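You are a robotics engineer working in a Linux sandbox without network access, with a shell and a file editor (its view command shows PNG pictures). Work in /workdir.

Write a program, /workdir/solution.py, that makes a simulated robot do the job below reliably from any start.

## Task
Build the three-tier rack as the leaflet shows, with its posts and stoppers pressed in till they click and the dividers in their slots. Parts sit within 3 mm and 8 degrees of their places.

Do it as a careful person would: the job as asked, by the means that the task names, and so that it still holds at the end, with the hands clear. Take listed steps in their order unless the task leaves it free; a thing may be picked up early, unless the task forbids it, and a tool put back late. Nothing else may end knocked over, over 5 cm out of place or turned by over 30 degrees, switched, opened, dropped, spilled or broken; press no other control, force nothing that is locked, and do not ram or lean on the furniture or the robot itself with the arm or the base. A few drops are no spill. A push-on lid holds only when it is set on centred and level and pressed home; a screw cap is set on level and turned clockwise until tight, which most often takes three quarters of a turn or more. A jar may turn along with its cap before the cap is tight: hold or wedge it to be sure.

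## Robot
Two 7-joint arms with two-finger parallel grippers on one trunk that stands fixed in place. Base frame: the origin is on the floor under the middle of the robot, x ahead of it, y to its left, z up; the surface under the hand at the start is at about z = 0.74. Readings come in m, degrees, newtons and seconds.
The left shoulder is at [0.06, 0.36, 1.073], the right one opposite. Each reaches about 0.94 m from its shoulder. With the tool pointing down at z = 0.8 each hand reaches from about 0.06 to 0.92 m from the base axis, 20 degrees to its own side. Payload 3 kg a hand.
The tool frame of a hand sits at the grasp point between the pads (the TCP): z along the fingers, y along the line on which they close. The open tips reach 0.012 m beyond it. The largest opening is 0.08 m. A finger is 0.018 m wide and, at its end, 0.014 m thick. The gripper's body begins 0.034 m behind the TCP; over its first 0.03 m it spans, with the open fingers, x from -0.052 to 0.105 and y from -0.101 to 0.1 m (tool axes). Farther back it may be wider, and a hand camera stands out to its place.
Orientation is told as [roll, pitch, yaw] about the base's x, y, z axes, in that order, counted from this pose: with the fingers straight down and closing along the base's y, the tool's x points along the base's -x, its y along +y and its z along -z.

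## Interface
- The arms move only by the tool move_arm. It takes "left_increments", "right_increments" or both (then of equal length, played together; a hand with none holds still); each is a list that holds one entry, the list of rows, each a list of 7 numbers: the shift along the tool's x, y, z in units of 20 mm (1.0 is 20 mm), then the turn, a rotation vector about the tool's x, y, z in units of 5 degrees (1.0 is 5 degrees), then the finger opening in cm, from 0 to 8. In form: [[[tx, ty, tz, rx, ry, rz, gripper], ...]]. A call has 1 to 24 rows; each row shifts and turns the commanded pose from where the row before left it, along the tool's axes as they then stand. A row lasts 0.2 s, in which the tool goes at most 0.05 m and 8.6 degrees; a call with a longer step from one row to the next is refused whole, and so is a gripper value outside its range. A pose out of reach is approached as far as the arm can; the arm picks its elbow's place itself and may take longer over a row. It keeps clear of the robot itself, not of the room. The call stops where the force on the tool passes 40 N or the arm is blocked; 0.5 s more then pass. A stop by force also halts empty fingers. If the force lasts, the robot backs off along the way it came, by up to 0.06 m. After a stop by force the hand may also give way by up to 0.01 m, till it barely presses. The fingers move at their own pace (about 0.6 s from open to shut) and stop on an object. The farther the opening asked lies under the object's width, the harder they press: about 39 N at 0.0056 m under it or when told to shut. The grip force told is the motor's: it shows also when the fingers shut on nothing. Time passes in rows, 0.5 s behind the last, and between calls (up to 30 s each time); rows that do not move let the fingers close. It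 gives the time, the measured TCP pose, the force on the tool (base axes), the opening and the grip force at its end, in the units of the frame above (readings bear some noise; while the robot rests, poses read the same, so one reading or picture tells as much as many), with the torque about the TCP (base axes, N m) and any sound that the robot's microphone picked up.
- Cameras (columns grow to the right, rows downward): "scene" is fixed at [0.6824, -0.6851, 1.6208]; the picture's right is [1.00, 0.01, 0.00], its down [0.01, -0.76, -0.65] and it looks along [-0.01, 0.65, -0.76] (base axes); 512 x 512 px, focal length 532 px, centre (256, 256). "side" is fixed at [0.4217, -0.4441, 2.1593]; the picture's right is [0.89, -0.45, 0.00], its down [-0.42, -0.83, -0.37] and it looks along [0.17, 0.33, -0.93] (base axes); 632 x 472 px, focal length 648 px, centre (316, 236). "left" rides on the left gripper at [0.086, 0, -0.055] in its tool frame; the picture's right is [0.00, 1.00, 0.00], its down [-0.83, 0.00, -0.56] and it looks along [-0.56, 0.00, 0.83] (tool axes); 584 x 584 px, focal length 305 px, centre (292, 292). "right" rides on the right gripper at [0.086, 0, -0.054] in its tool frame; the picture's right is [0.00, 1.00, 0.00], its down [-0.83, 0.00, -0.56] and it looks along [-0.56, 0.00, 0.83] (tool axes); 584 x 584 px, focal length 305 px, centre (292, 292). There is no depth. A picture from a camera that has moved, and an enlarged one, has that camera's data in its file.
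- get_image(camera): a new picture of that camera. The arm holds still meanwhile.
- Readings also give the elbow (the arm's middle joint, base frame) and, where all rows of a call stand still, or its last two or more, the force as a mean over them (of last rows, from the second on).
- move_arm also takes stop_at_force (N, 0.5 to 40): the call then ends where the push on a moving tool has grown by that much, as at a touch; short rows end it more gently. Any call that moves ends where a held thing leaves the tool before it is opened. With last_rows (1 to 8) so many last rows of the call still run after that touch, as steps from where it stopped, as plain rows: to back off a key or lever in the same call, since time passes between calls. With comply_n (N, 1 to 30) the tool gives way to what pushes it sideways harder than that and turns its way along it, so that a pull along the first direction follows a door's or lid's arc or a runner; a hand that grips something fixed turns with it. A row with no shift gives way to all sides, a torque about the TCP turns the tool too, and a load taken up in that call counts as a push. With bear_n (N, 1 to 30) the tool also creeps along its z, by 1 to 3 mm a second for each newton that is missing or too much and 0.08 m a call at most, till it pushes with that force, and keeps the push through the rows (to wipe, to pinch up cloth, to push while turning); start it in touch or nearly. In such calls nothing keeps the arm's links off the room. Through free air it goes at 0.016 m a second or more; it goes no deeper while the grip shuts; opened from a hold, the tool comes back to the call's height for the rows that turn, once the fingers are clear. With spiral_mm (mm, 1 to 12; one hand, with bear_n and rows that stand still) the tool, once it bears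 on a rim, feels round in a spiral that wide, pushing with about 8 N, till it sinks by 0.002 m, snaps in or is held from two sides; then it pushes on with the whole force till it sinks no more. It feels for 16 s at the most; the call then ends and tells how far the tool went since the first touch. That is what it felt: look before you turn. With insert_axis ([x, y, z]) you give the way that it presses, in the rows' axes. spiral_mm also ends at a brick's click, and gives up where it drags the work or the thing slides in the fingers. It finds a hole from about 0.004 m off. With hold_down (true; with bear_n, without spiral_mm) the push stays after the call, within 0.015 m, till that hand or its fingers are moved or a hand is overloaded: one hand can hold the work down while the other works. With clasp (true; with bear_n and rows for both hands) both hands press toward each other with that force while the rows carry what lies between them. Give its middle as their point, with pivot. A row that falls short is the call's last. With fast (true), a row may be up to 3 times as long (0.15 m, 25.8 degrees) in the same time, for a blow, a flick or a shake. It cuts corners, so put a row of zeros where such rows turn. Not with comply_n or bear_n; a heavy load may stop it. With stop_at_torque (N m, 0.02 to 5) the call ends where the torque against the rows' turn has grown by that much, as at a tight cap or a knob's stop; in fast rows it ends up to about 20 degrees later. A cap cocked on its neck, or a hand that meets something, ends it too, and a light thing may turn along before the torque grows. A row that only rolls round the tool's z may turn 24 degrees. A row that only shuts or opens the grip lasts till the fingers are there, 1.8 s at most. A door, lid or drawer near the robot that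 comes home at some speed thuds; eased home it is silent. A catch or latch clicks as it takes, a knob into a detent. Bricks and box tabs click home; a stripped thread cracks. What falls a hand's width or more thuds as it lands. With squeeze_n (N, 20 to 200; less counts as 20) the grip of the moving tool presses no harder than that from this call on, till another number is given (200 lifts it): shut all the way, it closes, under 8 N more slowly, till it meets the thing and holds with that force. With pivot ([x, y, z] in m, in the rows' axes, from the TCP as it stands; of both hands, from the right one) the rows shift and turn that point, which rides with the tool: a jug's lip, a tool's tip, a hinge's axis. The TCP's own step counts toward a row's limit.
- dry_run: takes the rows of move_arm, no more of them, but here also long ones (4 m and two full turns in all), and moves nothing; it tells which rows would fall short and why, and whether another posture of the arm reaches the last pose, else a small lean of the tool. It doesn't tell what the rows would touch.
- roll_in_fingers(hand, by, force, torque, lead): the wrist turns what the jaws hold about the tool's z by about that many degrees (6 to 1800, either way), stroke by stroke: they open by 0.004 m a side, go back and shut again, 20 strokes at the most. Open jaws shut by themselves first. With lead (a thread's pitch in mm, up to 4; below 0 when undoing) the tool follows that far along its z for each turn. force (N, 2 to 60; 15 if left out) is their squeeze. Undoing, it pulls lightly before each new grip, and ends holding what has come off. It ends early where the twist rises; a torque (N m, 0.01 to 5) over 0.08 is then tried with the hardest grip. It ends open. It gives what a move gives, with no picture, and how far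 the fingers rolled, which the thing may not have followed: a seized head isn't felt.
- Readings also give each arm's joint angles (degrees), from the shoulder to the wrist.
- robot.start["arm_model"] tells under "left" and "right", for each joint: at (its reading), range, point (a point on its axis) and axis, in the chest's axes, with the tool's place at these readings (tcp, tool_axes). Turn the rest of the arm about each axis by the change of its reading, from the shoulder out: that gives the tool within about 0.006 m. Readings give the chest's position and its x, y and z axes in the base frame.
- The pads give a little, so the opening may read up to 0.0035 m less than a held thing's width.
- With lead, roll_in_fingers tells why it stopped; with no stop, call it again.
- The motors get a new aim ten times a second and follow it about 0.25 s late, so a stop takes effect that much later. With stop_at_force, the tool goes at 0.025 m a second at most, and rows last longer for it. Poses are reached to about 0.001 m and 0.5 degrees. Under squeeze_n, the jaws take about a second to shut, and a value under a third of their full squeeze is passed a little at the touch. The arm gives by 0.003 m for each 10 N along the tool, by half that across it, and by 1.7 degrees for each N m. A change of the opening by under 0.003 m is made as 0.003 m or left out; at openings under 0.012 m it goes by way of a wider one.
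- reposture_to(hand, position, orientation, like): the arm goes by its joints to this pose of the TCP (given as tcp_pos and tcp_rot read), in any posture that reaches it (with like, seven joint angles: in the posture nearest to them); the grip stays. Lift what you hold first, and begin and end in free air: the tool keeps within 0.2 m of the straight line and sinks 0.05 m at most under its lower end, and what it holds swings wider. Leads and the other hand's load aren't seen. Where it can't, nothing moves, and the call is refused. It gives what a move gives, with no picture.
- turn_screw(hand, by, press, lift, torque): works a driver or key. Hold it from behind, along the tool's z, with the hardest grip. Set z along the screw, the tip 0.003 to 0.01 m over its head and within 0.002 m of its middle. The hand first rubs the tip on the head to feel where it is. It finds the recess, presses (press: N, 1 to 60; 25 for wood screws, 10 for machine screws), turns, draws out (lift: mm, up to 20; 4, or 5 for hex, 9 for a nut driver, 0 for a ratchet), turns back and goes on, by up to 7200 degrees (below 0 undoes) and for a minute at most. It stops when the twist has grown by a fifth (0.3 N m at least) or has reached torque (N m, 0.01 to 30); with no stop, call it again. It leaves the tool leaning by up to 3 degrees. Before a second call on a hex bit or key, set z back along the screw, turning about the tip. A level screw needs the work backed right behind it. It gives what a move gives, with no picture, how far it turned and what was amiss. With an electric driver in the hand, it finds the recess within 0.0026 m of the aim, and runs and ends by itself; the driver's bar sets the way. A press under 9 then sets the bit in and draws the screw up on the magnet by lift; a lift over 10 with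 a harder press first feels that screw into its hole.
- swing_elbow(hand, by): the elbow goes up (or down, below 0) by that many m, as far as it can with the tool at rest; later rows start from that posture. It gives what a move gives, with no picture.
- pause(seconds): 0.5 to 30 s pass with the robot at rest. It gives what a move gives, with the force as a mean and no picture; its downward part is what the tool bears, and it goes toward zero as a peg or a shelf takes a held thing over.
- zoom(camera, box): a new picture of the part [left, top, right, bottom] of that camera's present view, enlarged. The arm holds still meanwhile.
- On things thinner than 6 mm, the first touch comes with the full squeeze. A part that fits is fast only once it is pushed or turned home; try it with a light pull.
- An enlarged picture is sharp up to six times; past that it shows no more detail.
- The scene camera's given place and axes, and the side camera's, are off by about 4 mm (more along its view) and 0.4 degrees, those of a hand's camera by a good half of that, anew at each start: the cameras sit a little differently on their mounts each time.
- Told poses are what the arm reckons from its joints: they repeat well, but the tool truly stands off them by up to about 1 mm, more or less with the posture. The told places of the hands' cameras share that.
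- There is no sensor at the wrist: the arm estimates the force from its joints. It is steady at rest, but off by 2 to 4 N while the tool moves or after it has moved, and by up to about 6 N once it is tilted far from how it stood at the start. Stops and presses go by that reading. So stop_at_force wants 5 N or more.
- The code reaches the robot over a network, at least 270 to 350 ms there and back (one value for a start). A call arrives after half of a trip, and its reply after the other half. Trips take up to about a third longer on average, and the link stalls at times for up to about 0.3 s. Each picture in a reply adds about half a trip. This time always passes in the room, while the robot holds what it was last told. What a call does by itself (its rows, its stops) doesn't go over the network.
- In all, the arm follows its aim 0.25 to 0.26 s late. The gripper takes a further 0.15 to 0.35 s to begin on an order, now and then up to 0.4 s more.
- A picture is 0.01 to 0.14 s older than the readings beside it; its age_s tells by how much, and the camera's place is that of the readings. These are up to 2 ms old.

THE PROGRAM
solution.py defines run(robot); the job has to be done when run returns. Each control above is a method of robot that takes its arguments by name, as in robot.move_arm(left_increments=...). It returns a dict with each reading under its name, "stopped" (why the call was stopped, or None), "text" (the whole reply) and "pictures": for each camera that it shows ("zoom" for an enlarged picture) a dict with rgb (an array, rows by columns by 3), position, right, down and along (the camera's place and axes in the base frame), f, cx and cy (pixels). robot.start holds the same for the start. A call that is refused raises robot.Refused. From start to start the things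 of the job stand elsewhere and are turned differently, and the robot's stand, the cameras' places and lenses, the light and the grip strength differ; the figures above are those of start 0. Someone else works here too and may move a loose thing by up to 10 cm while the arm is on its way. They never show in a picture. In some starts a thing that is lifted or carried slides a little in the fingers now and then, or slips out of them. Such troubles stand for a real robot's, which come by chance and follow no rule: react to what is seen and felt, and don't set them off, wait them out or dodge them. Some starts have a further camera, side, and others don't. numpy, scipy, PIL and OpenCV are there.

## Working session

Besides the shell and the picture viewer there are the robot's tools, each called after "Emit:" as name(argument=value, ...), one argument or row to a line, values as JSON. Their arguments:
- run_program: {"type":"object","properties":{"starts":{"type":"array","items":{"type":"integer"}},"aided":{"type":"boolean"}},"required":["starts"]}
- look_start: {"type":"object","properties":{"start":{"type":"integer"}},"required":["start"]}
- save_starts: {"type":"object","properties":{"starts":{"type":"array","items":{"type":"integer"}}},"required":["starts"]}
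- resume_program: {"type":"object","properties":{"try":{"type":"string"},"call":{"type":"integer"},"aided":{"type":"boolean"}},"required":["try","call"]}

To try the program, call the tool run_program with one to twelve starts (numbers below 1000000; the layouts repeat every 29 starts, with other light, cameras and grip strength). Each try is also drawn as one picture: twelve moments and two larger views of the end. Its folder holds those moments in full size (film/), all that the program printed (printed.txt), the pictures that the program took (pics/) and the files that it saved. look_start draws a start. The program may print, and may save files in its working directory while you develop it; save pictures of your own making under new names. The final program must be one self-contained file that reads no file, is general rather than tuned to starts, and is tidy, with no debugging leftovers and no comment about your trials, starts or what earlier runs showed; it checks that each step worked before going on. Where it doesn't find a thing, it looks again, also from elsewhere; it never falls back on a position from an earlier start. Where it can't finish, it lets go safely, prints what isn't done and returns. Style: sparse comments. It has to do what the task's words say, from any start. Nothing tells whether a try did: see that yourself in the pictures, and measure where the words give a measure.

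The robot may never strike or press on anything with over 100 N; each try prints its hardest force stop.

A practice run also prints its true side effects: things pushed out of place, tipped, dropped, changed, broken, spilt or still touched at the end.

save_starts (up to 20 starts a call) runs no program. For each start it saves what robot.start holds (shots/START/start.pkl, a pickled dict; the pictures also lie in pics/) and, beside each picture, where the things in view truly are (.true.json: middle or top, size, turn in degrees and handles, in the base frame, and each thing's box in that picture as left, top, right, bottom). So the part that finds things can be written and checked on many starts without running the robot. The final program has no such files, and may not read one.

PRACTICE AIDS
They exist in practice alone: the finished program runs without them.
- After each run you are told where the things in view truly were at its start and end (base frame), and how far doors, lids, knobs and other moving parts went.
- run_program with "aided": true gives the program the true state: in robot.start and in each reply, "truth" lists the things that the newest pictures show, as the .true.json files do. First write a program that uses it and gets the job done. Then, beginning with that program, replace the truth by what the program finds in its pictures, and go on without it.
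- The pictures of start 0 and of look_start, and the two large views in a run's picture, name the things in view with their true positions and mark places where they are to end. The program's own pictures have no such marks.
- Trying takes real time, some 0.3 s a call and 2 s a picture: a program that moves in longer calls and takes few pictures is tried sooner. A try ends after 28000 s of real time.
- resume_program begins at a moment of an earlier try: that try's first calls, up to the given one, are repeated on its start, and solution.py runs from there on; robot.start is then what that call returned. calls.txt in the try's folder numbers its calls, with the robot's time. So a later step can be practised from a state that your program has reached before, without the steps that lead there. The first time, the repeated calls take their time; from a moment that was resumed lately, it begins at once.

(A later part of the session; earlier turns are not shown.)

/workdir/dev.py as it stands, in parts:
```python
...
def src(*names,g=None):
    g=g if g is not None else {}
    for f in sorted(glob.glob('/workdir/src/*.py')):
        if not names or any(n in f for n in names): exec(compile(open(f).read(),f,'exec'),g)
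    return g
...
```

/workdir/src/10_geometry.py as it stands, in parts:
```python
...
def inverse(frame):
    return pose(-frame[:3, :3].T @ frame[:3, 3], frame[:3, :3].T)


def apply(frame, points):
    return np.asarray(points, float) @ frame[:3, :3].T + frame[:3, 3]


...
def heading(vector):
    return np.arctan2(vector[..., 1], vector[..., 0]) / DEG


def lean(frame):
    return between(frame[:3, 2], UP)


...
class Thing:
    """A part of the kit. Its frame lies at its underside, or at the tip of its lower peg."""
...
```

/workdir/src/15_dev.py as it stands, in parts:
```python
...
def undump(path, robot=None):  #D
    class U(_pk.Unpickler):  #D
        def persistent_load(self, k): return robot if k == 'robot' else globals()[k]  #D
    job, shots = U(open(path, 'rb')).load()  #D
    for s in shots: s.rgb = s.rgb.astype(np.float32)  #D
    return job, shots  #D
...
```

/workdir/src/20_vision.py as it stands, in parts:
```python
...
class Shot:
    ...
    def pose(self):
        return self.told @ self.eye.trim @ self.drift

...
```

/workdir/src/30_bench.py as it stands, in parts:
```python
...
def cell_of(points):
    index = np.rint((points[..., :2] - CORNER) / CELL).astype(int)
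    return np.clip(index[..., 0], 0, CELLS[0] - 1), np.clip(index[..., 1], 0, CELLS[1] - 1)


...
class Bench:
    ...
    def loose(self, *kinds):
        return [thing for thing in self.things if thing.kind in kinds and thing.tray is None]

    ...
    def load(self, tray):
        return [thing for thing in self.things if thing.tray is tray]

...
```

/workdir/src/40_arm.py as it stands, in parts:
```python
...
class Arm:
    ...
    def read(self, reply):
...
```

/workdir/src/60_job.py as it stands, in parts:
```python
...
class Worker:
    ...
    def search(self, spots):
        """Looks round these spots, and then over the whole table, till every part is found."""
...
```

View /workdir/runs/030_start140/seq.jpg

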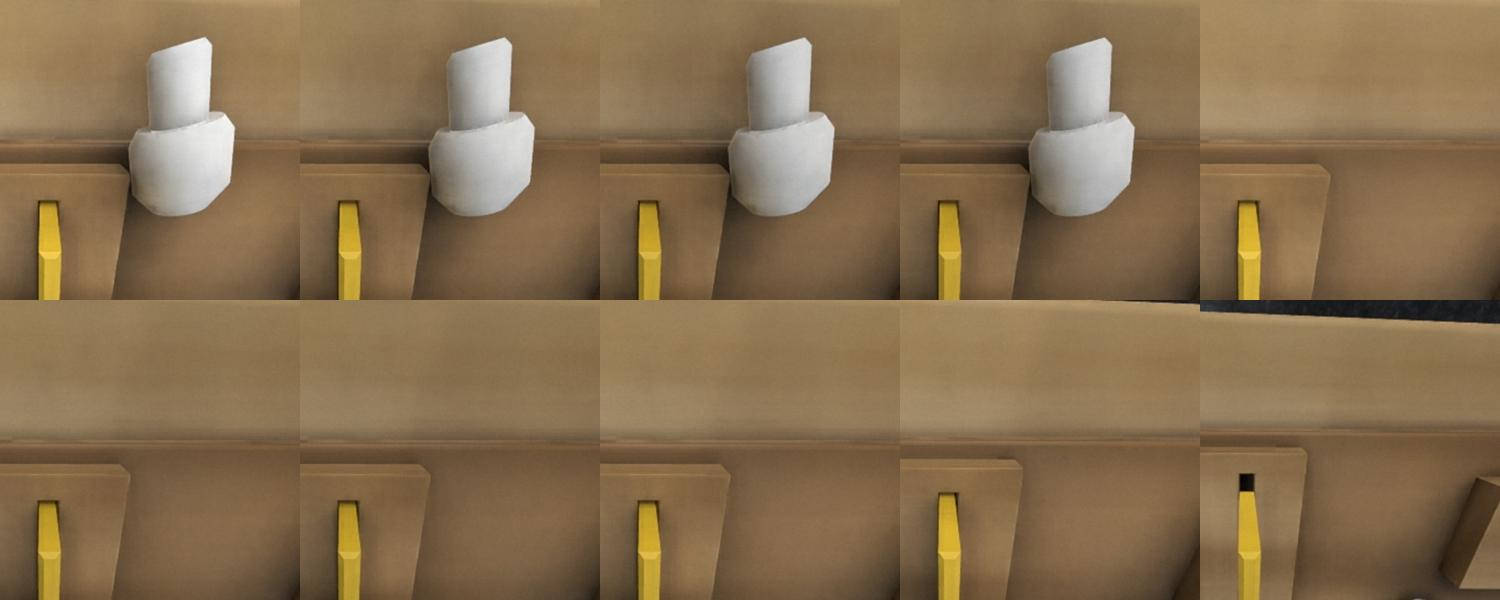

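```bash
cd /workdir && cat > t_edges.py <<'E'
from dev import *
import glob,re,os
G=src(); globals().update(G)
seen={}
for d in sorted(glob.glob('runs/0*_start*'),reverse=True):
    n=int(d.split('start')[1])%29
    if n in seen or not os.path.exists(d+'/log.txt'): continue
    f=sorted(glob.glob(d+'/job*.pkl'))
    if not f or int(f[0][-8:-4])>200: continue
    try: job,_=undump(f[0])
    except Exception as e: continue
    seen[n]=(f[0],job)
import pickle
B=pickle.load(open('benches.pkl','rb'))
for n in range(29):
    if n in seen:
        b=seen[n][1].bench; S=[t.pose for t in b.loose('stopper')]; kit=b.kit.pose; bare=b.bare; w=seen[n][0]
    elif n in B:
        th,kit,_,bare=B[n]; S=[t[2] for t in th if t[0]=='stopper']; w='B'
    else: print(n,'-'); continue
    xs=np.arange(-.2,0,.002); P=apply(kit,np.column_stack([xs,0*xs,0*xs])); e=xs[np.argmax(bare[cell_of(P)]>0)]
    out=[]
    for p in S:
        t=Thing('stopper','white',inverse(kit)@p); out.append('(%4d %4d %3d h%4d l%3d)'%(*(t.middle*1000),heading(-t.pose[:3,2]),lean(t.pose)))
    print('%2d'%n,'edge %4d'%(e*1000),'kx %.3f'%kit[0,3],*out,w[5:17])
E
python3 t_edges.py
```

```text
 0 edge -101 kx 0.614 ( -32  -36  11 h-103 l 90) (  14 -383  10 h  30 l 89) (  30 -152  11 h  42 l 89) (  24  158  11 h 149 l 88) 016_start58/
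 1 edge  -77 kx 0.684 (  85 -145  11 h-119 l 90) (  18  133  11 h  96 l 88) (  16 -125  11 h  41 l 89) ( -48  222   2 h 156 l 89) 016_start59/
 2 edge  -79 kx 0.640 (  27 -124  11 h -72 l111) ( 107  220  11 h   4 l 89) (  31   -1  10 h  -9 l 91) (   5  140  11 h   7 l 90) 015_start60/
 3 edge  -59 kx 0.574 (  78 -150  10 h 122 l 89) (  42  -83  10 h 129 l 89) (  13  117  10 h 146 l 96) (  31   30  10 h 106 l 89) 
 4 edge  -65 kx 0.579 ( -18  146  11 h 165 l 89) (  46 -139  11 h -64 l 90) (  43  -39  11 h 153 l 89) ( 269   50  10 h  54 l 89) 018_start91/
 5 edge  -65 kx 0.580 (  87 -143  11 h  84 l 89) (  70  144  11 h 153 l 90) (  35   38  11 h  73 l 89) (   0 -123  11 h -36 l 90) 
 6 edge  -73 kx 0.586 (  35  135  11 h 118 l 89) (  88  157  11 h-164 l 92) ( -33 -129  11 h -14 l 92) (  33   83  11 h -15 l 88) 018_start93/
 7 edge  -79 kx 0.592 (  50 -147  10 h -50 l 90) (  41  -71  11 h 145 l 90) (   2  141  11 h  22 l102) ( -58  139   2 h -94 l 89) 018_start94/
 8 edge  -77 kx 0.590 (  -7 -149  11 h  86 l 89) (  33 -116  11 h  59 l 91) (  -2  143  11 h 155 l 90) ( 234  192  11 h 160 l 90) 018_start95/
 9 edge  -77 kx 0.593 (  40  131  10 h 121 l 90) ( -55  104   2 h  88 l 79) (  80 -112  10 h-174 l 88) ( -25 -113  10 h   2 l 90) 022_start96/
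10 edge  -87 kx 0.603 ( -31   -3  10 h  98 l 90) (  43 -136  10 h-103 l 88) (  51   -9  10 h -69 l 90) ( -28 -144  10 h 139 l 89) 018_start97/
11 edge  -67 kx 0.628 (  68 -152  11 h 123 l 89) ( -15 -152  11 h  17 l 90) (  50  133  11 h-177 l 90) (  -2  119  11 h 166 l 90) 018_start98/
12 edge  -75 kx 0.591 (  36  -28  10 h-103 l 91) (  49  137  11 h -20 l 89) ( -50  192   2 h  73 l 97) ( -16 -147  11 h-166 l100) 018_start99/
13 edge  -85 kx 0.598 (  93 -146  11 h  82 l 89) (  13  166  11 h -94 l 89) ( -76  -27   3 h -69 l 75) ( -24 -126  11 h  67 l 90) 024_start100
14 edge  -79 kx 0.592 (  44 -146  10 h -99 l 89) ( 111 -132  10 h  82 l 85) (  36  -25  10 h -47 l 90) ( -31 -109  11 h -12 l 89) 028_start130
15 edge  -91 kx 0.604 (  25 -143  11 h-157 l 89) (  -6  135  11 h  25 l 90) ( 249  -30  10 h -77 l 93) ( 261   13  10 h  70 l 89) 024_start102
16 edge  -79 kx 0.592 (  17 -140  11 h  41 l 89) ( -46   86   3 h  13 l 90) ( 273   87  11 h   5 l 89) ( 286  -71  11 h-160 l 90) 028_start132
17 edge  -83 kx 0.596 ( 154 -174  11 h -83 l 89) ( -11  149  11 h  14 l 90) ( 262   35  11 h  -3 l 90) ( 261   77  11 h  75 l 90) 024_start104
18 edge  -79 kx 0.641 (  20  166  11 h -35 l 88) (  74 -109  11 h 120 l 88) ( -58  -59   3 h 102 l 76) ( -54 -126   2 h 120 l 88) 028_start134
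19 edge  -77 kx 0.590 ( -31  -29  11 h  76 l 89) (  28 -134  11 h -61 l 90) (  78 -156  10 h 174 l 91) ( -67 -103   2 h  88 l 90) 028_start135
20 edge  -87 kx 0.649 (   0  -26  24 h -84 l  0) (  69  144  10 h 104 l 89) (   9 -125  11 h-158 l 90) (   4  158  11 h-106 l 89) 024_start107
21 edge  -83 kx 0.690 (  39  165  11 h  -6 l 89) ( -22  156  10 h-120 l 89) (  45  -73  11 h-143 l 99) (  42    9  10 h 142 l 89) 016_start79/
22 edge  -77 kx 0.590 (   0   28  24 h  78 l  0) ( -47   38   2 h  19 l103) ( 332  -50   3 h-126 l 91) ( 297    7   3 h   2 l 73) 028_start138
23 edge  -77 kx 0.590 (   4 -141  11 h -99 l 89) (  71 -138  11 h -69 l 90) ( -33  152  11 h   7 l 91) (  33    2  11 h  -8 l 90) 
24 edge  -63 kx 0.578 ( 152  185  11 h -46 l 89) (  43 -114  11 h -13 l 90) (  33  -16  11 h  28 l 89) ( -32 -158  11 h-166 l 90) 028_start140
25 edge  -65 kx 0.579 (  88 -154  10 h 149 l 89) (  37  124  10 h  31 l 91) (  32  -60  10 h   7 l 90) ( -27 -150  10 h 166 l 89) 028_start141
26 edge  -61 kx 0.574 (  71  162  10 h -99 l 89) (   0   29  24 h -72 l  0) (   0  -27  24 h -34 l  0) (  -3 -153  10 h 112 l 89) 028_start142
27 edge  -75 kx 0.636 (  45   -1  11 h-167 l 90) ( -23 -116  11 h 102 l 96) ( -56    0   1 h 148 l 89) ( -19 -156  11 h  15 l 90) 028_start143
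28 edge  -73 kx 0.683 (  88 -145  11 h -73 l 89) ( -25 -143  10 h -94 l 89) (  -8  130  11 h -17 l 90) ( -56    4   1 h-122 l 91) 028_start144
```

```bash
cd /workdir && cat > t_grips.py <<'E'
import glob,re,numpy as np
rows=[]
for f in sorted(glob.glob('runs/0*_start*/log.txt')):
    if int(f[5:8])<15: continue
    L=open(f).read().split('\n'); i=0
    for i,l in enumerate(L):
        if l.startswith('pick white stopper'):
            p=np.array(l.split('[')[1].split(']')[0].split(),float); lean=90
            for j in range(i+1,min(i+60,len(L))):
                m=L[j]
                if m.startswith('   confirm'):
                    p=p+np.array(eval('['+m.split('[')[1].split(']')[0]+']'))/1000; lean=int(m.split('lean')[1].split()[0])
                if m.startswith(('TROUBLE','search','pick')): break
                if m.startswith('   grip'):
                    g=np.array(m.split('(')[1].split(')')[0].split(),float); op=float(m.split(')')[1].split()[0]); cost=float(m.split()[-1])
                    w=None; out='ok'
                    for k in range(j+1,min(j+45,len(L))):
                        if w is None and "stop_at_force': 10" in L[k]:
                            mm=re.search(r' w ([\d.]+)',L[k+1]); w=float(mm.group(1)) if mm else -1
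                        if L[k].startswith('TROUBLE'): out=L[k][8:60]; break
                        if L[k].startswith(('pick','STEP','relay')): break
                        if L[k].startswith('search'): out='search'; break
                    rows.append((op,f[5:17],lean,round((g[2]-p[2])*1000,1),g[5],cost,w,out,np.round(p[:2],2)))
                    break
print(len(rows))
import collections
c=collections.Counter((r[0],r[7]=='ok') for r in rows); print(sorted(c.items()))
for r in sorted(rows,key=lambda r:r[0]):
    if r[7]!='ok' or r[0] not in (0.036,0.033,0.027): print(*r)
E
python3 t_grips.py
```

```text
228
[((0.027, False), 1), ((0.027, True), 21), ((0.029, True), 10), ((0.032, True), 1), ((0.033, True), 15), ((0.035, True), 4), ((0.036, False), 13), ((0.036, True), 104), ((0.037, True), 7), ((0.038, True), 12), ((0.039, False), 2), ((0.039, True), 4), ((0.04, False), 2), ((0.04, True), 15), ((0.043, True), 1), ((0.044, False), 2), ((0.044, True), 7), ((0.045, True), 2), ((0.046, False), 1), ((0.046, True), 4)]
0.027 024_start103 89 2.5 0.0 3.56 0.0203 search [ 0.61 -0.21]
0.029 015_start60/ 89 2.5 0.0 5.28 0.0226 ok [0.75 0.22]
0.029 015_start75/ 90 7.4 30.0 11.42 0.022 ok [ 0.86 -0.01]
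0.029 016_start62/ 91 5.1 22.0 4.75 0.0223 ok [ 0.58 -0.05]
0.029 016_start75/ 90 7.7 30.0 11.65 0.0222 ok [ 0.86 -0.01]
0.029 018_start98/ 90 4.3 -12.0 4.95 0.0221 ok [ 0.69 -0.22]
0.029 028_start132 90 2.5 0.0 6.69 0.0224 ok [ 0.61 -0.19]
0.029 028_start140 90 5.5 -30.0 4.71 0.022 ok [0.73 0.14]
0.029 028_start142 91 2.5 0.0 4.69 0.0222 ok [ 0.57 -0.14]
0.029 028_start142 88 6.8 38.0 6.2 0.0222 ok [0.64 0.17]
0.029 028_start143 90 2.7 0.0 3.83 0.0224 ok [0.58 0.02]
0.032 027_start104 180 5.4 45.0 14.72 0.0208 ok [0.73 0.12]
0.035 015_start79/ 89 8.6 38.0 3.26 0.0223 ok [ 0.74 -0.04]
0.035 016_start59/ 90 5.1 -22.0 2.24 0.0221 ok [ 0.77 -0.24]
0.035 016_start62/ 91 4.3 -12.0 2.96 0.0223 ok [ 0.63 -0.19]
0.035 016_start86/ 90 9.2 -12.0 4.55 0.0221 ok [ 0.79 -0.05]
0.036 018_start95/ 89 5.1 -22.0 4.02 0.0207 the white stopper slipped out  [ 0.59 -0.1 ]
0.036 021_start95/ 1 8.5 -22.0 1.24 0.0207 the teal tray is not where it was  [ 0.66 -0.15]
0.036 022_start96/ 92 5.3 30.0 2.59 0.0206 the white stopper does not lie in the fingers as exp [0.59 0.25]
0.036 024_start100 73 6.0 30.0 1.36 0.0207 the white stopper slipped out  [ 0.52 -0.15]
0.036 024_start100 90 5.2 -22.0 2.68 0.0207 the white stopper slipped out  [ 0.59 -0.18]
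0.036 024_start101 75 8.0 -30.0 3.87 0.0207 the white stopper slipped out  [ 0.59 -0.39]
0.036 024_start102 89 5.6 38.0 1.87 0.0207 the white stopper slipped out  [ 0.6  -0.08]
0.036 024_start104 91 4.1 12.0 2.48 0.0208 the white stopper slipped out  [ 0.75 -0.29]
0.036 024_start104 91 5.6 38.0 2.77 0.0208 the white stopper slipped out  [0.6  0.22]
0.036 026_start106 72 6.5 -22.0 2.02 0.0207 search [ 0.61 -0.22]
0.036 028_start134 89 5.6 30.0 3.1 0.0206 search [0.82 0.27]
0.036 028_start140 89 5.6 30.0 2.41 0.0207 search [ 0.57 -0.05]
0.036 028_start141 90 5.5 30.0 2.25 0.0205 the white stopper does not click  [ 0.57 -0.04]
0.037 016_start58/ 89 2.6 0.0 5.61 0.0228 ok [ 0.64 -0.14]
0.037 016_start58/ 91 4.2 -12.0 5.76 0.0228 ok [0.64 0.17]
0.037 018_start94/ 90 2.5 0.0 5.16 0.0227 ok [ 0.63 -0.11]
0.037 024_start102 89 7.6 -22.0 8.66 0.0228 ok [ 0.86 -0.07]
0.037 024_start105 89 4.2 -12.0 6.28 0.0208 ok [0.66 0.08]
0.037 024_start107 84 2.1 0.0 5.97 0.0207 ok [ 0.66 -0.06]
0.037 028_start134 89 4.1 -12.0 6.27 0.0224 ok [0.66 0.08]
0.038 016_start59/ 90 4.2 12.0 4.47 0.0322 ok [ 0.7  -0.21]
0.038 016_start86/ 91 2.6 0.0 5.35 0.0322 ok [0.63 0.08]
0.038 018_start95/ 90 5.6 38.0 5.0 0.0323 ok [0.59 0.1 ]
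0.038 020_start98/ 90 5.6 38.0 5.7 0.0324 ok [ 0.61 -0.22]
0.038 022_start96/ 91 6.0 0.0 4.62 0.0322 ok [ 0.67 -0.1 ]
0.038 024_start101 91 5.0 -22.0 5.21 0.0323 ok [ 0.56 -0.15]
0.038 024_start102 90 8.1 -22.0 5.9 0.0321 ok [ 0.85 -0.11]
0.038 028_start130 90 6.5 22.0 4.92 0.0323 ok [ 0.56 -0.15]
0.038 028_start134 90 9.6 22.0 6.19 0.032 ok [ 0.58 -0.2 ]
0.038 028_start135 90 9.9 30.0 5.64 0.0323 ok [ 0.67 -0.16]
0.038 028_start141 90 2.6 0.0 4.23 0.0324 ok [ 0.55 -0.19]
0.038 028_start144 90 2.6 0.0 4.05 0.0324 ok [0.63 0.08]
0.039 016_start62/ 90 6.3 -22.0 4.47 0.023 ok [ 0.63 -0.08]
0.039 016_start79/ 90 2.6 0.0 3.16 0.023 ok [ 0.74 -0.12]
0.039 023_start95/ 73 9.2 22.0 9.24 0.0228 ok [ 0.72 -0.04]
0.039 024_start103 89 2.6 0.0 3.5 0.0224 the white stopper slipped out  [ 0.61 -0.19]
0.039 028_start134 71 7.9 -12.0 7.24 0.0 the fingers missed the white stopper  [ 0.58 -0.14]
0.039 028_start140 90 7.2 -12.0 4.46 0.0229 ok [ 0.61 -0.07]
0.04 015_start75/ 90 5.6 38.0 10.28 0.033 ok [0.86 0.03]
0.04 015_start80/ 89 5.6 38.0 8.65 0.0335 ok [ 0.92 -0.2 ]
0.04 016_start58/ 90 2.6 0.0 5.1 0.0334 ok [ 0.58 -0.02]
0.04 016_start75/ 90 2.6 0.0 5.39 0.0231 search [ 0.66 -0.01]
0.04 016_start79/ 90 9.1 -22.0 6.87 0.0332 ok [0.73 0.11]
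0.04 016_start86/ 89 5.5 30.0 5.49 0.0328 the white stopper slipped out [0.68 0.2 ]
0.04 018_start91/ 89 7.7 -30.0 9.38 0.0322 ok [0.85 0.  ]
0.04 022_start96/ 90 5.5 45.0 5.23 0.0333 ok [0.58 0.01]
0.04 022_start96/ 90 5.5 -30.0 4.73 0.0333 ok [0.77 0.15]
0.04 024_start101 90 7.1 -22.0 5.76 0.0331 ok [ 0.63 -0.06]
0.04 024_start102 88 4.2 -12.0 4.29 0.0334 ok [ 0.63 -0.22]
0.04 024_start105 71 2.7 0.0 5.54 0.0332 ok [ 0.58 -0.14]
0.04 026_start106 89 4.1 -12.0 5.57 0.0329 ok [ 0.61 -0.15]
0.04 028_start130 90 8.1 -12.0 6.7 0.0331 ok [ 0.63 -0.07]
0.04 028_start143 90 2.5 0.0 4.41 0.0334 ok [ 0.61 -0.14]
0.04 028_start143 92 5.4 45.0 4.95 0.0335 ok [ 0.6 -0.1]
0.04 028_start144 89 5.1 22.0 5.26 0.0335 ok [0.68 0.2 ]
0.043 018_start96/ 89 8.4 -12.0 5.42 0.0226 ok [ 0.67 -0.1 ]
0.044 015_start60/ 90 4.2 -12.0 2.65 0.0322 ok [0.65 0.14]
0.044 016_start75/ 90 5.7 12.0 7.38 0.0323 ok [0.58 0.09]
0.044 018_start97/ 89 9.9 38.0 5.15 0.0323 ok [ 0.57 -0.04]
0.044 018_start97/ 90 9.5 22.0 3.61 0.0323 search [ 0.65 -0.05]
0.044 024_start100 90 4.2 -12.0 2.61 0.0323 ok [ 0.6  -0.12]
0.044 024_start104 88 5.0 22.0 6.67 0.0323 ok [0.85 0.03]
0.044 024_start104 89 5.1 22.0 2.54 0.0323 ok [0.58 0.1 ]
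0.044 024_start105 89 7.6 22.0 2.97 0.0322 the white stopper slipped out  [ 0.58 -0.2 ]
0.044 026_start106 90 5.3 -12.0 4.71 0.0322 ok [ 0.67 -0.15]
0.045 028_start138 72 4.8 30.0 18.42 0.0324 ok [ 0.92 -0.2 ]
0.045 028_start141 90 7.9 -12.0 12.05 0.0221 ok [ 0.67 -0.2 ]
0.046 016_start58/ 89 5.1 22.0 3.76 0.0329 ok [ 0.63 -0.37]
0.046 016_start75/ 89 5.5 38.0 8.27 0.033 the white stopper slipped out [0.86 0.03]
0.046 018_start95/ 90 4.2 -12.0 4.72 0.0333 ok [ 0.62 -0.17]
0.046 022_start96/ 72 2.5 0.0 4.43 0.0333 ok [0.54 0.11]
0.046 024_start100 89 5.6 30.0 3.19 0.0334 ok [ 0.55 -0.24]
```

```bash
cd /workdir && grep -H -B1 'found' runs/028_start*/log.txt | cut -c1-150; grep -h 'TROUBLE' runs/028_start14[13]/log.txt; grep -n -B28 -A30 'does not click' runs/028_start141/log.txt | cut -c1-260
```

```text
runs/028_start132/log.txt-   picture v004_search
runs/028_start132/log.txt:   found white stopper [ 0.9281 -0.1334  0.7501] lean 92
--
runs/028_start134/log.txt-   picture v090_search
runs/028_start134/log.txt:GIVEUP a stopper is not to be found
--
runs/028_start135/log.txt-   picture v082_search
runs/028_start135/log.txt:GIVEUP a stopper is not to be found
--
runs/028_start140/log.txt-   picture v058_search
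runs/028_start140/log.txt:   found white stopper [0.9943 0.0874 0.7473] lean 97
--
runs/028_start141/log.txt-   picture v027_search
runs/028_start141/log.txt:   found teal tray [ 0.7605 -0.3355  0.7688] lean 0
--
runs/028_start143/log.txt-   picture v001_search
runs/028_start143/log.txt:   found white post [0.6528 0.3704 0.797 ] lean 0
--
runs/028_start143/log.txt-   picture v038_search
runs/028_start143/log.txt:   found yellow divider [ 0.659  -0.3292  0.7691] lean 6
TROUBLE the teal tray is not where it was 
TROUBLE the white stopper does not click 
TROUBLE the yellow divider slipped out 
549-      t809 r (0.5693 -0.0354 0.9248 160.0 0.1 30.2) err [0.0, 0.3, -0.1] [0.0, 0.1, 0.1] F [-2.1, 0.7, 2.9] w 0.0797 q [34, 17, 1, 124, -52, 32, -82] elbow  
550-      t811 r (0.5698 -0.0357 0.8268 160.0 0.0 29.9) err [0.5, -0.1, -0.2] [0.1, 0.0, -0.1] F [-1.0, 0.4, 2.8] w 0.0797 q [36, 29, -2, 120, -63, 25, -69]   
551-   confirm white stopper 0.83 moved [0.8, -0.6, -0.4] lean 90 turn -0.0
552-   picture v045_at_stopper
553-   grip (0.5700 -0.0362 0.7816 159.9 0.0 30.0) 0.036 cost 2.25
554-      t813 r (0.5696 -0.0356 0.8245 159.9 -0.1 29.9) err [0.1, 0.0, 0.5] [-0.0, -0.1, -0.1] F [-2.4, 0.5, 3.4] w 0.0359 q [36, 29, -3, 120, -63, 25, -69]   
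555-      t814 r (0.5695 -0.0358 0.8237 159.9 -0.1 29.9) err [-0.5, 0.4, 0.1] [0.0, -0.1, -0.1] F [-2.4, 0.3, 3.8] w 0.0359 q [36, 29, -3, 120, -63, 25, -69]   
556-      t816 r (0.5699 -0.0357 0.8146 159.9 -0.1 29.9) err [-0.1, 0.5, -0.0] [0.0, -0.1, -0.1] F [-1.4, 1.0, 2.0] w 0.0359 q [36, 31, -3, 120, -64, 25, -68]   
557-      t818 r (0.5708 -0.0365 0.7815 159.9 -0.1 29.9) err [0.8, -0.3, -0.1] [0.0, -0.1, -0.1] F [-0.3, 0.9, 3.3] w 0.0359 q [37, 35, -5, 117, -68, 23, -63] {'stop_at_force': 10}  
558-      t819 r (0.5709 -0.0366 0.7817 159.9 0.0 30.2) err [0.6, -0.3, 0.1] [-0.0, 0.0, 0.2] F [0.4, 1.0, 3.0] w 0.0205 q [38, 35, -5, 117, -68, 23, -63]   
559-      t821 r (0.5707 -0.0366 0.8114 159.9 0.0 30.2) err [0.2, -0.2, -0.2] [-0.0, 0.0, 0.2] F [0.2, 2.0, 1.2] w 0.0205 q [36, 31, -3, 119, -65, 25, -67]   
560-   draw in inf False
561-   aim (0.8018 -0.1463 1.0112 89.3 -0.0 -59.8) 1.4
562-      t827 r (0.7727 -0.1317 1.0474 98.3 0.0 -39.1) err [-0.1, 0.8, -0.0] [0.1, 0.0, 0.2] F [-3.0, -0.7, 1.1] w 0.0205 q [3, 39, 9, 71, 35, 73, -100]   
563-      t829 r (0.8027 -0.1464 1.0453 89.3 0.1 -59.7) err [0.9, -0.1, 0.1] [-0.0, 0.1, 0.1] F [-0.4, -1.2, 3.7] w 0.0205 q [-6, 43, 16, 72, 53, 69, -106]   
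564-      t830 r (0.8028 -0.1465 1.0457 89.4 0.1 -59.7) err [0.7, -0.2, 0.5] [0.1, 0.1, 0.1] F [-1.2, -1.3, 3.2] w 0.0205 q [3, 42, 2, 71, 62, 74, -108] elbow  
565-   watch 190 cost 3.01 (0.7014 -0.0418 1.1133 -45.0 0.0 -36.0)
566-      t834 l (0.7013 -0.0421 1.1131 -44.8 -0.0 -36.0) err [-0.1, -0.3, -0.2] [0.2, -0.0, 0.0] F [-2.4, -1.3, -0.3] w 0.0799 q [10, 22, 24, 98, 0, 27, -15]   
567-      t836 l (0.7013 -0.0418 1.1132 -45.0 -0.2 -36.0) err [-0.1, 0.1, -0.0] [-0.0, -0.2, -0.0] F [-1.9, -0.8, -0.2] w 0.0799 q [32, 21, 0, 97, 17, 28, -26] elbow  
568-   inspect [('white stopper', 74, 0.95), ('teal tray', 415, 0.74)] held [-0.8, 0.2, 1.1, 0.3, 1.3, -0.6] tier [-0.4, -0.8, -0.0, 0.0, -0.0, -0.1] drift [-0.2, 0.8, 0.7, 0.1, 0.1, -0.1] [0.1, 0.1, 1.3, 0.1, -0.1, -0.0]
569-   picture v046_insp_stopper
570-      t838 r (0.8027 -0.1483 1.0309 89.4 0.6 -61.1) err [0.0, -0.0, 0.9] [0.1, -0.0, 0.1] F [-1.5, -0.2, 2.1] w 0.0205 q [2, 44, 3, 71, 63, 74, -109]   
571-      t841 r (0.8027 -0.1478 1.0132 89.3 0.6 -61.0) err [0.0, 0.4, 7.2] [0.1, -0.0, 0.2] F [-1.9, -1.8, 3.7] w 0.0205 q [2, 45, 3, 72, 63, 73, -111] {'stop_at_force': 7} stopped in row 10 (right hand): the force on the tool changed by as much as was asked;
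572-   down to 2.2 mm, aside [0.0, 0.4]
573-      t844 r (0.8029 -0.1482 1.0131 89.4 0.4 -61.4) err [0.2, -0.4, 13.5] [0.0, -0.2, -0.4] F [-1.7, -2.4, 3.9] w 0.0205 q [2, 45, 4, 72, 63, 73, -111] {'stop_at_force': 16} stopped in row 10 (right hand): the force on the tool changed by as much as was as
574-      t847 r (0.8033 -0.1485 1.0126 89.4 0.6 -61.4) err [0.4, -0.3, 17.9] [-0.0, 0.1, -0.0] F [-0.9, -2.1, 5.3] w 0.0205 q [1, 45, 4, 72, 63, 73, -111] {'stop_at_force': 24} stopped in row 14 (right hand): the force on the tool changed by as much as was as
575-      t852 r (0.8036 -0.1495 1.0125 89.3 0.4 -61.7) err [0.3, -1.0, 23.1] [-0.0, -0.2, -0.3] F [-2.3, -2.6, 6.7] w 0.0205 q [1, 45, 4, 72, 63, 73, -111] {'stop_at_force': 32} stopped in row 19 (right hand): the force on the tool changed by as much as was a
576-   pressed to 1.6 mm, clicked False
577:TROUBLE the white stopper does not click 
578-      t854 r (0.8025 -0.1475 1.0439 89.2 0.7 -61.2) err [-1.1, 2.0, -1.4] [-0.1, 0.3, 0.5] F [-2.2, 0.4, -0.1] w 0.0205 q [1, 43, 4, 71, 62, 74, -108]   
579-STEP stopper teal [ 0.8026 -0.1412  0.9851]
580-   aim (0.8027 -0.1482 1.0110 89.2 0.6 -61.2) 1.3
581-      t855 r (0.8035 -0.1481 1.0454 89.2 0.7 -61.2) err [0.8, 0.2, 0.4] [-0.0, 0.1, -0.0] F [-2.3, 0.2, 0.0] w 0.0205 q [1, 43, 4, 71, 62, 74, -108]   
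582-   watch 0 cost 2.49 (0.7014 -0.0419 1.1132 -44.9 -0.0 -36.0)
583-   inspect [('white stopper', 72, 0.96), ('teal tray', 406, 0.7)] held [0.2, 0.2, -0.3, -0.1, 0.6, -0.1] tier [-0.5, -0.2, -0.0, 0.0, -0.0, 0.1] drift [-0.3, 0.8, 1.1, 0.1, 0.1, -0.1] [0.1, -0.1, 1.5, 0.0, -0.1, -0.0]
584-   picture v047_insp_stopper
585-      t857 r (0.8032 -0.1479 1.0306 89.3 0.4 -61.6) err [-0.0, 0.4, 0.6] [0.2, -0.3, 0.1] F [-2.0, -1.0, 3.0] w 0.0205 q [1, 44, 5, 72, 62, 73, -110]   
586-      t860 r (0.8028 -0.1483 1.0129 89.3 0.4 -61.6) err [-0.4, 0.0, 6.9] [0.2, -0.3, 0.1] F [-2.8, -1.4, 2.9] w 0.0205 q [1, 45, 5, 72, 62, 72, -111] {'stop_at_force': 7} stopped in row 10 (right hand): the force on the tool changed by as much as was asked
587-   down to 1.9 mm, aside [-0.3, -0.0]
588-      t863 r (0.8027 -0.1487 1.0129 89.3 0.1 -62.0) err [-0.1, -0.4, 13.6] [-0.0, -0.3, -0.4] F [-2.7, -1.6, 3.1] w 0.0205 q [0, 45, 6, 72, 63, 72, -111] {'stop_at_force': 16} stopped in row 10 (right hand): the force on the tool changed by as much as was 
589-      t866 r (0.8033 -0.1489 1.0129 89.3 0.3 -61.8) err [0.6, -0.2, 18.4] [0.0, 0.2, 0.2] F [-2.3, -1.3, 5.3] w 0.0205 q [0, 45, 6, 72, 62, 72, -111] {'stop_at_force': 24} stopped in row 14 (right hand): the force on the tool changed by as much as was aske
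590-      t872 r (0.8040 -0.1497 1.0109 89.4 -0.1 -62.4) err [0.7, -0.8, 21.2] [0.1, -0.5, -0.6] F [-3.2, -1.8, 5.6] w 0.0208 q [0, 45, 6, 72, 62, 72, -112] {'stop_at_force': 32} stopped in row 20 (right hand): the force on the tool changed by as much as was a
591-   pressed to -0.0 mm, clicked True
592-      t873 r (0.8031 -0.1491 1.0098 89.3 0.8 -61.7) err [-0.9, 0.6, -1.1] [-0.1, 0.9, 0.7] F [-2.4, -0.1, 1.9] w 0.0356 q [0, 45, 6, 72, 62, 72, -111]   
593-      t874 r (0.8030 -0.1491 1.0547 89.3 0.8 -61.6) err [-0.1, 0.0, -0.1] [-0.0, 0.0, 0.1] F [-2.9, -0.8, 0.2] w 0.0356 q [0, 42, 6, 71, 61, 74, -107]   
594-STEP stopper teal [0.8053 0.0563 0.9852]
595-relay stopper 336 [3.1, 3.4, 3.5, 3.5, 3.6, 3.6, 3.6, 3.7] 12.0
596-pick white stopper at [ 0.6655 -0.1962  0.7595] right cost 12.04 (0.6607 -0.2011 0.7677 88.7 0.0 -12.0)
597-      t884 l (0.6005 0.5695 1.1086 0.2 0.0 0.0) err [0.5, -0.5, -1.4] [0.2, 0.0, 0.0] F [0.3, -1.6, -0.2] w 0.0799 q [4, 4, -26, 108, 2, 68, -22]   
598-      t886 l (0.6009 0.5696 1.1094 0.2 0.1 0.0) err [0.7, -0.2, -0.1] [0.1, 0.1, 0.0] F [0.0, -1.1, -0.2] w 0.0799 q [-21, 4, -1, 108, 0, 68, -21] elbow  
599-      t888 r (0.6605 -0.1995 0.9839 88.5 -0.2 -12.0) err [-0.2, 1.6, 0.0] [-0.2, -0.2, -0.0] F [-2.3, -0.5, 3.1] w 0.0799 q [18, 16, -6, 111, 17, 51, -87]   
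600-      t890 r (0.6609 -0.2004 0.8124 88.5 -0.1 -12.0) err [0.2, 0.7, -0.3] [-0.2, -0.1, -0.0] F [-2.3, 0.6, 2.5] w 0.0799 q [17, 34, -3, 112, 25, 33, -95]   
601-   confirm white stopper 0.86 moved [0.0, -0.4, 0.3] lean 90 turn -0.3
602-   picture v048_at_stopper
603-   grip (0.6607 -0.2014 0.7677 88.4 0.0 -12.0) 0.045 cost 12.05
604-      t892 r (0.6610 -0.2004 0.8095 88.5 -0.1 -12.0) err [0.2, 0.4, -0.1] [-0.1, -0.1, -0.0] F [-2.0, 0.3, 2.1] w 0.0459 q [17, 34, -3, 112, 25, 33, -96]   
605-      t893 r (0.6604 -0.2011 0.8095 88.5 -0.1 -12.0) err [-0.3, 0.3, -0.2] [0.1, -0.1, -0.0] F [-1.8, 0.4, 1.5] w 0.0459 q [17, 34, -3, 112, 25, 33, -96]   
606-      t894 r (0.6607 -0.2008 0.8009 88.5 -0.2 -12.0) err [-0.0, 0.6, 0.2] [0.1, -0.2, -0.0] F [-3.4, 0.1, 2.4] w 0.0459 q [17, 35, -3, 112, 26, 32, -96]   
607-      t896 r (0.6607 -0.2020 0.7675 88.5 -0.1 -12.0) err [-0.0, -0.6, -0.2] [0.1, -0.1, -0.0] F [-3.4, 1.1, 2.2] w 0.0459 q [15, 40, -2, 110, 26, 29, -97] {'stop_at_force': 10}  
```

```bash
cd /workdir && python3 - <<'E'
import glob,re
for f in sorted(glob.glob('runs/02[48]_start*/log.txt')):
    out=[];kind='';last='7'
    for l in open(f):
        if l.startswith('STEP'): kind=l.split()[1]
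        m=re.search(r"stop_at_force': (\d+)",l)
        if m: last=m.group(1)
        if 'pressed to' in l: out.append(kind[0]+last+('' if 'True' in l else '!'))
    print(f[5:17],*out)
E
sed -n 573,575p runs/028_start141/log.txt | cut -c150-700; sed -n 590p runs/028_start141/log.txt | cut -c150-700
```

```text
024_start100 p24 p16 p24 p24 p24 p24 p16 p24 s16 s24 s24 s16
024_start101 p24 p16 p24 p24 p24 p16 p24 p24 s24 s16 s16
024_start102 p16 p24 p16 p16 p16 p16 p24 p24 s16 s24 s24
024_start103 p16 p16 p24 p24 p16 p24 p16 p16 s16 s16
024_start104 p16 p24 p16 p24 p24 p24 p24 p24 s24 s16 s24
024_start105 p24 p16 p24 p24 p24 p24 p16 p16 s24 s16 s16
024_start106 p24 p24 p24 p24 p24 p24 p24
024_start107 p24 p24 p16 p16 p16 p16 p24 p24 s24 s16 s16 s16
028_start130 p24 p24 p16 p24 p16 p16 p24 p24 s16 s16 s16 s16
028_start132 p24 p16 p16 p24 p24 p24 p24 p24 s24 s16 s24
028_start134 p24 p24 p24 p24 p24 p16 p16 p24 s32 s16 s16
028_start135 p16 p24 p16 p16 p24 p16 p24 p16 s16 s24 s16
028_start138 p24 p16 p16 p24 p16 p16 p24 p24 s24 s24 s24 s16
028_start140 p24 p24 p16 p24 p24 p16 p24 p24 s16 s24 s24
028_start141 p16 p24 p24 p24 p16 p16 p16 p24 s24 s16 s32! s32 s16
028_start142 p24 p24 p16 p16 p24 p16 p16 p24 s24 s24 s24 s16
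028_start143 p16 p24 p24 p24 p24 p24 p24 p24 s16 s24 s16 s24
028_start144 p24 p24 p16 p16 p24 p16 p16 p24 s16 s16 s16 s16
1] {'stop_at_force': 16} stopped in row 10 (right hand): the force on the tool changed by as much as was asked; the commanded pose now  
1] {'stop_at_force': 24} stopped in row 14 (right hand): the force on the tool changed by as much as was asked; the commanded pose now  
11] {'stop_at_force': 32} stopped in row 19 (right hand): the force on the tool changed by as much as was asked; the commanded pose now  
12] {'stop_at_force': 32} stopped in row 20 (right hand): the force on the tool changed by as much as was asked; the commanded pose now  heard: snap
```

```bash
cd /workdir && python3 - <<'E'
import glob,re
for f in sorted(glob.glob('runs/028_start*/log.txt')):
    out=[];kind='';last='7'
    for l in open(f):
        if l.startswith('STEP'): kind=l.split()[1]
        m=re.search(r"stop_at_force': (\d+)",l)
        if m: last=m.group(1); row=re.search(r'row (\d+)',l)
        if l.startswith('   aim'): aim=l.split('(')[1].split(')')[0].split()
        if 'down to' in l: dn=l.split()[2]
        if 'inspect' in l: held=l.split('held')[1].split('tier')[0]
        if 'pressed to' in l and kind=='stopper': print(f[5:17],aim[2:],dn,last,row and row.group(1),l.split()[2],l.split()[-1],held)
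E
sed -n 75,163p src/10_geometry.py
```

```text
028_start130 ['1.0100', '76.1', '0.0', '-64.8'] 1.9 16 10 0.6 True  [-0.5, -0.0, 0.6, -0.1, 0.6, 0.1] 
028_start130 ['1.0142', '151.0', '0.0', '77.4'] 1.4 16 11 0.1 True  [-0.7, -0.4, -0.2, 0.1, 0.3, -0.5] 
028_start130 ['1.0141', '75.9', '0.0', '-58.0'] 0.8 16 11 -0.2 True  [2.5, -0.1, -0.8, 0.1, -11.2, -0.4] 
028_start130 ['1.0141', '-73.9', '-0.0', '-59.5'] 2.0 16 11 0.6 True  [-0.0, -0.1, -0.0, 0.1, 1.5, 0.2] 
028_start132 ['1.0095', '-74.5', '-0.0', '-44.2'] 1.6 24 15 0.2 True  [-0.3, -0.2, 0.8, -0.6, 1.2, -0.1] 
028_start132 ['1.0126', '-89.6', '-0.0', '-62.9'] 1.6 16 12 -0.1 True  [-0.0, -0.0, -0.7, 0.5, 0.1, 0.8] 
028_start132 ['1.0085', '75.1', '0.0', '-44.2'] 1.9 24 14 0.5 True  [-1.0, 0.0, 0.1, -0.1, 0.6, 0.1] 
028_start134 ['1.0120', '-90.5', '-0.0', '59.2'] 2.4 32 None -5.4 True  [1.5, 0.2, -0.3, -0.8, -2.3, -0.6] 
028_start134 ['1.0092', '-75.4', '-0.0', '-59.8'] 1.7 16 11 0.0 True  [1.2, 0.0, -0.8, -0.1, -2.5, 0.2] 
028_start134 ['1.0135', '-75.6', '-0.0', '-59.3'] 1.7 16 12 0.4 True  [0.3, 0.1, -0.3, -0.2, 1.8, -0.2] 
028_start135 ['1.0127', '-120.4', '0.0', '87.2'] 1.3 16 9 0.2 True  [-1.0, 0.2, -0.0, -0.1, -2.0, 0.3] 
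028_start135 ['1.0090', '-105.4', '0.0', '-91.8'] 1.9 24 14 0.4 True  [-0.1, 0.2, -0.2, -0.4, 0.3, 0.0] 
028_start135 ['1.0095', '74.5', '-0.0', '-43.7'] 1.2 16 10 0.3 True  [-0.7, 0.1, 0.5, -0.1, 1.0, -0.3] 
028_start138 ['1.0134', '29.5', '-0.2', '0.2'] 1.4 24 16 -0.0 True  [-0.9, -0.1, 0.0, -0.0, 0.4, 0.1] 
028_start138 ['1.0126', '89.3', '0.0', '-51.1'] 1.7 24 15 -0.6 True  [-1.3, 0.1, 0.4, -0.0, 1.1, -0.6] 
028_start138 ['1.0094', '119.6', '-0.0', '89.3'] 1.0 24 14 -0.2 True  [-1.9, -0.2, -0.9, 0.2, -0.9, -0.1] 
028_start138 ['1.0151', '-75.5', '-0.0', '-65.7'] 3.3 16 12 1.9 True  [-1.2, -0.1, -0.1, 0.3, 2.1, 0.3] 
028_start140 ['1.0122', '-163.5', '0.0', '59.9'] 1.0 16 10 -0.4 True  [-0.3, 0.4, -0.3, 0.3, -0.0, 1.0] 
028_start140 ['1.0086', '-58.4', '0.0', '-44.3'] 1.5 24 14 0.1 True  [-0.5, -0.0, 0.1, 0.2, 1.3, -0.2] 
028_start140 ['1.0123', '-88.4', '0.0', '-59.5'] 2.0 24 15 1.0 True  [-1.4, 0.0, 0.1, -0.0, 0.6, -0.1] 
028_start141 ['1.0088', '-75.7', '0.0', '-52.2'] 2.3 24 14 1.2 True  [-1.2, -0.0, -0.9, 0.1, -0.2, -0.5] 
028_start141 ['1.0095', '-150.6', '-0.0', '75.7'] 1.3 16 11 -0.0 True  [-1.4, 0.4, 0.6, -0.3, -0.9, -0.1] 
028_start141 ['1.0112', '89.3', '-0.0', '-59.8'] 2.2 32 19 1.6 False  [-0.8, 0.2, 1.1, 0.3, 1.3, -0.6] 
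028_start141 ['1.0110', '89.2', '0.6', '-61.2'] 1.9 32 20 -0.0 True  [0.2, 0.2, -0.3, -0.1, 0.6, -0.1] 
028_start141 ['1.0123', '-90.7', '0.0', '-77.2'] 1.6 16 12 0.4 True  [-0.3, 0.2, -0.1, -0.1, 1.1, 0.4] 
028_start142 ['1.0154', '29.6', '0.1', '-29.9'] 1.4 24 16 0.1 True  [0.5, -0.2, -0.2, -0.1, 0.1, -0.0] 
028_start142 ['1.0142', '14.7', '0.0', '-21.8'] 1.4 24 15 -0.0 True  [0.5, -0.1, -0.2, 0.4, 0.1, -0.3] 
028_start142 ['1.0087', '-105.7', '0.0', '-70.6'] 2.5 24 16 -1.4 True  [0.7, 0.1, 0.3, 0.3, 0.7, -0.1] 
028_start142 ['1.0084', '-75.5', '-0.0', '-50.4'] 1.5 16 9 0.6 True  [-0.7, -0.0, 0.5, 0.0, -0.3, -0.4] 
028_start143 ['1.0105', '-107.3', '0.0', '46.3'] 0.9 16 11 -0.5 True  [-0.3, 0.0, -0.6, -0.4, -1.1, -0.8] 
028_start143 ['1.0112', '-77.4', '-0.0', '-60.9'] 2.5 24 13 1.1 True  [-0.5, -0.0, -0.7, 0.3, -0.4, 0.1] 
028_start143 ['1.0138', '-77.6', '-0.0', '-67.5'] 2.2 16 12 0.7 True  [-0.4, 0.2, 0.1, 0.6, 1.7, 0.2] 
028_start143 ['1.0124', '-93.2', '-0.0', '67.6'] 1.4 24 16 0.1 True  [0.3, -0.1, -0.3, 0.2, 0.1, 0.2] 
028_start144 ['1.0089', '104.5', '0.0', '58.8'] 1.7 16 10 0.6 True  [0.6, -0.3, -0.4, 0.4, -1.7, 0.2] 
028_start144 ['1.0087', '-135.6', '0.0', '86.4'] 0.8 16 10 -0.1 True  [0.0, 0.3, -0.2, -0.4, -0.4, 0.2] 
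028_start144 ['1.0140', '-75.4', '-0.0', '-68.3'] 2.1 16 11 0.3 True  [-0.0, 0.3, -0.2, -0.2, 1.7, -0.3] 
028_start144 ['1.0136', '14.1', '-0.0', '-59.1'] 1.2 16 12 -0.0 True  [0.1, -0.0, 0.9, 0.1, 0.3, -0.0] 

class Solid:
    """A convex piece."""

    def __init__(self, points):
        self.points = np.array(points, float)
        self.planes = np.unique(ConvexHull(self.points).equations.round(7), axis=0)
        self.middle = self.points.mean(0)
        self.radius = np.linalg.norm(self.points - self.middle, axis=1).max()

    def entry(self, origin, rays):
        """How far each ray goes before it enters the piece, infinite where it misses."""
        result = np.full(len(rays), np.inf)
        offset = self.middle - origin
        near = np.flatnonzero(offset @ offset - (rays @ offset) ** 2 < self.radius ** 2)
        if len(near):
            rate = rays[near] @ self.planes[:, :3].T
            gap = self.planes[:, :3] @ origin + self.planes[:, 3]
            reach = -gap / np.where(np.abs(rate) < 1e-9, 1e-9, rate)
            enter = np.where(rate < 0, reach, -np.inf).max(1)
            leave = np.where(rate >= 0, reach, np.inf).min(1)
            result[near] = np.where((enter < leave) & (enter > 0), enter, np.inf)
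        return result

    def cloud(self, spacing):
        low, high = self.points.min(0), self.points.max(0)
        axes = [np.linspace(a, b, int(np.ceil((b - a) / spacing)) + 1) for a, b in zip(low, high)]
        grid = np.stack(np.meshgrid(*axes), -1).reshape(-1, 3)
        depth = (grid @ self.planes[:, :3].T + self.planes[:, 3]).max(1)
        return np.vstack([self.points[::1 + len(self.points) // 40], grid[(depth < 1e-5) & (depth > -0.6 * spacing)]])


def block(xs, ys, zs):
    return Solid(np.array(list(itertools.product(xs, ys, zs))) * MM)


def turned(profile, x=0.0, y=0.0):
    """A lathed piece from (height, radius) pairs in mm."""
    angles = np.arange(32) * np.pi / 16
    return Solid([(x + r * MM * np.cos(a), y + r * MM * np.sin(a), z * MM) for z, r in profile for a in angles])


def wall(along, across, side):
    corners = [(end * (along - inset), side * (across - inset - thick), z) for end in (-1, 1) for thick in (0, 3)
               for inset, z in ((0.9, 1.5), (0, 40.2))]
    return Solid(np.array(corners)[:, [0, 1, 2] if along > across else [1, 0, 2]] * MM)


SHAPES = {
    'tray': [block((-89, 89), (-59, 59), (1, 4))]
            + [wall(*size, side) for size in ((93, 63), (63, 93)) for side in (-1, 1)]
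            + [turned([(0, 10.5), (40, 10.5)], x, y) for x, y in SOCKETS],
    'divider': [Solid([np.array([a * (59.5 - cut), b * (1.9 - cut), 20 + c * (19 + cut)]) * MM
                       for a, b, c in itertools.product((-1, 1), repeat=3) for cut in (0, 1)])],
    'post': [turned([(0, 5), (1.5, 6), (14, 6)]), turned([(14, 9), (79, 9)]), turned([(79, 5), (88, 5), (91, 3)])],
    'stopper': [turned([(0, 5), (1.5, 6), (14, 6)]), turned([(14, 9), (17, 11), (28, 11), (33, 7)])],
}


class Thing:
    """A part of the kit. Its frame lies at its underside, or at the tip of its lower peg."""

    def __init__(self, kind, colour, frame):
        self.kind, self.colour, self.pose = kind, colour, frame
        self.solids = SHAPES[kind]
        self.tray = None
        self.failed = []

    @property
    def middle(self):
        return apply(self.pose, UP * {'post': 0.0455, 'stopper': 0.0225}.get(self.kind, 0.02))

    @property
    def upright(self):
        return lean(self.pose) < 40

    def __str__(self):
        return f'{self.colour} {self.kind}'


PALM = [block((-20, 20), (-101, 101), (-110, -34)), block((-52, -20), (-17, 17), (-85, -46))]
WRIST = [block((75, 110), (-13, 13), (-84, -50)), block((20, 100), (-13, 13), (-105, -70)),
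         turned([(-270, 48), (-110, 48)]), turned([(-160, 30), (-116, 30)], -0.043, 0.043)]


def fingers(opening):
    return [Solid([(x * MM, side * (opening / 2 + y * MM), z * MM) for x in (-9, 9)
                   for y, z in ((0, 12), (12, 12), (14.5, 9), (14.5, -7), (26, -22), (26, -34), (0, -34))])
            for side in (-1, 1)]
```

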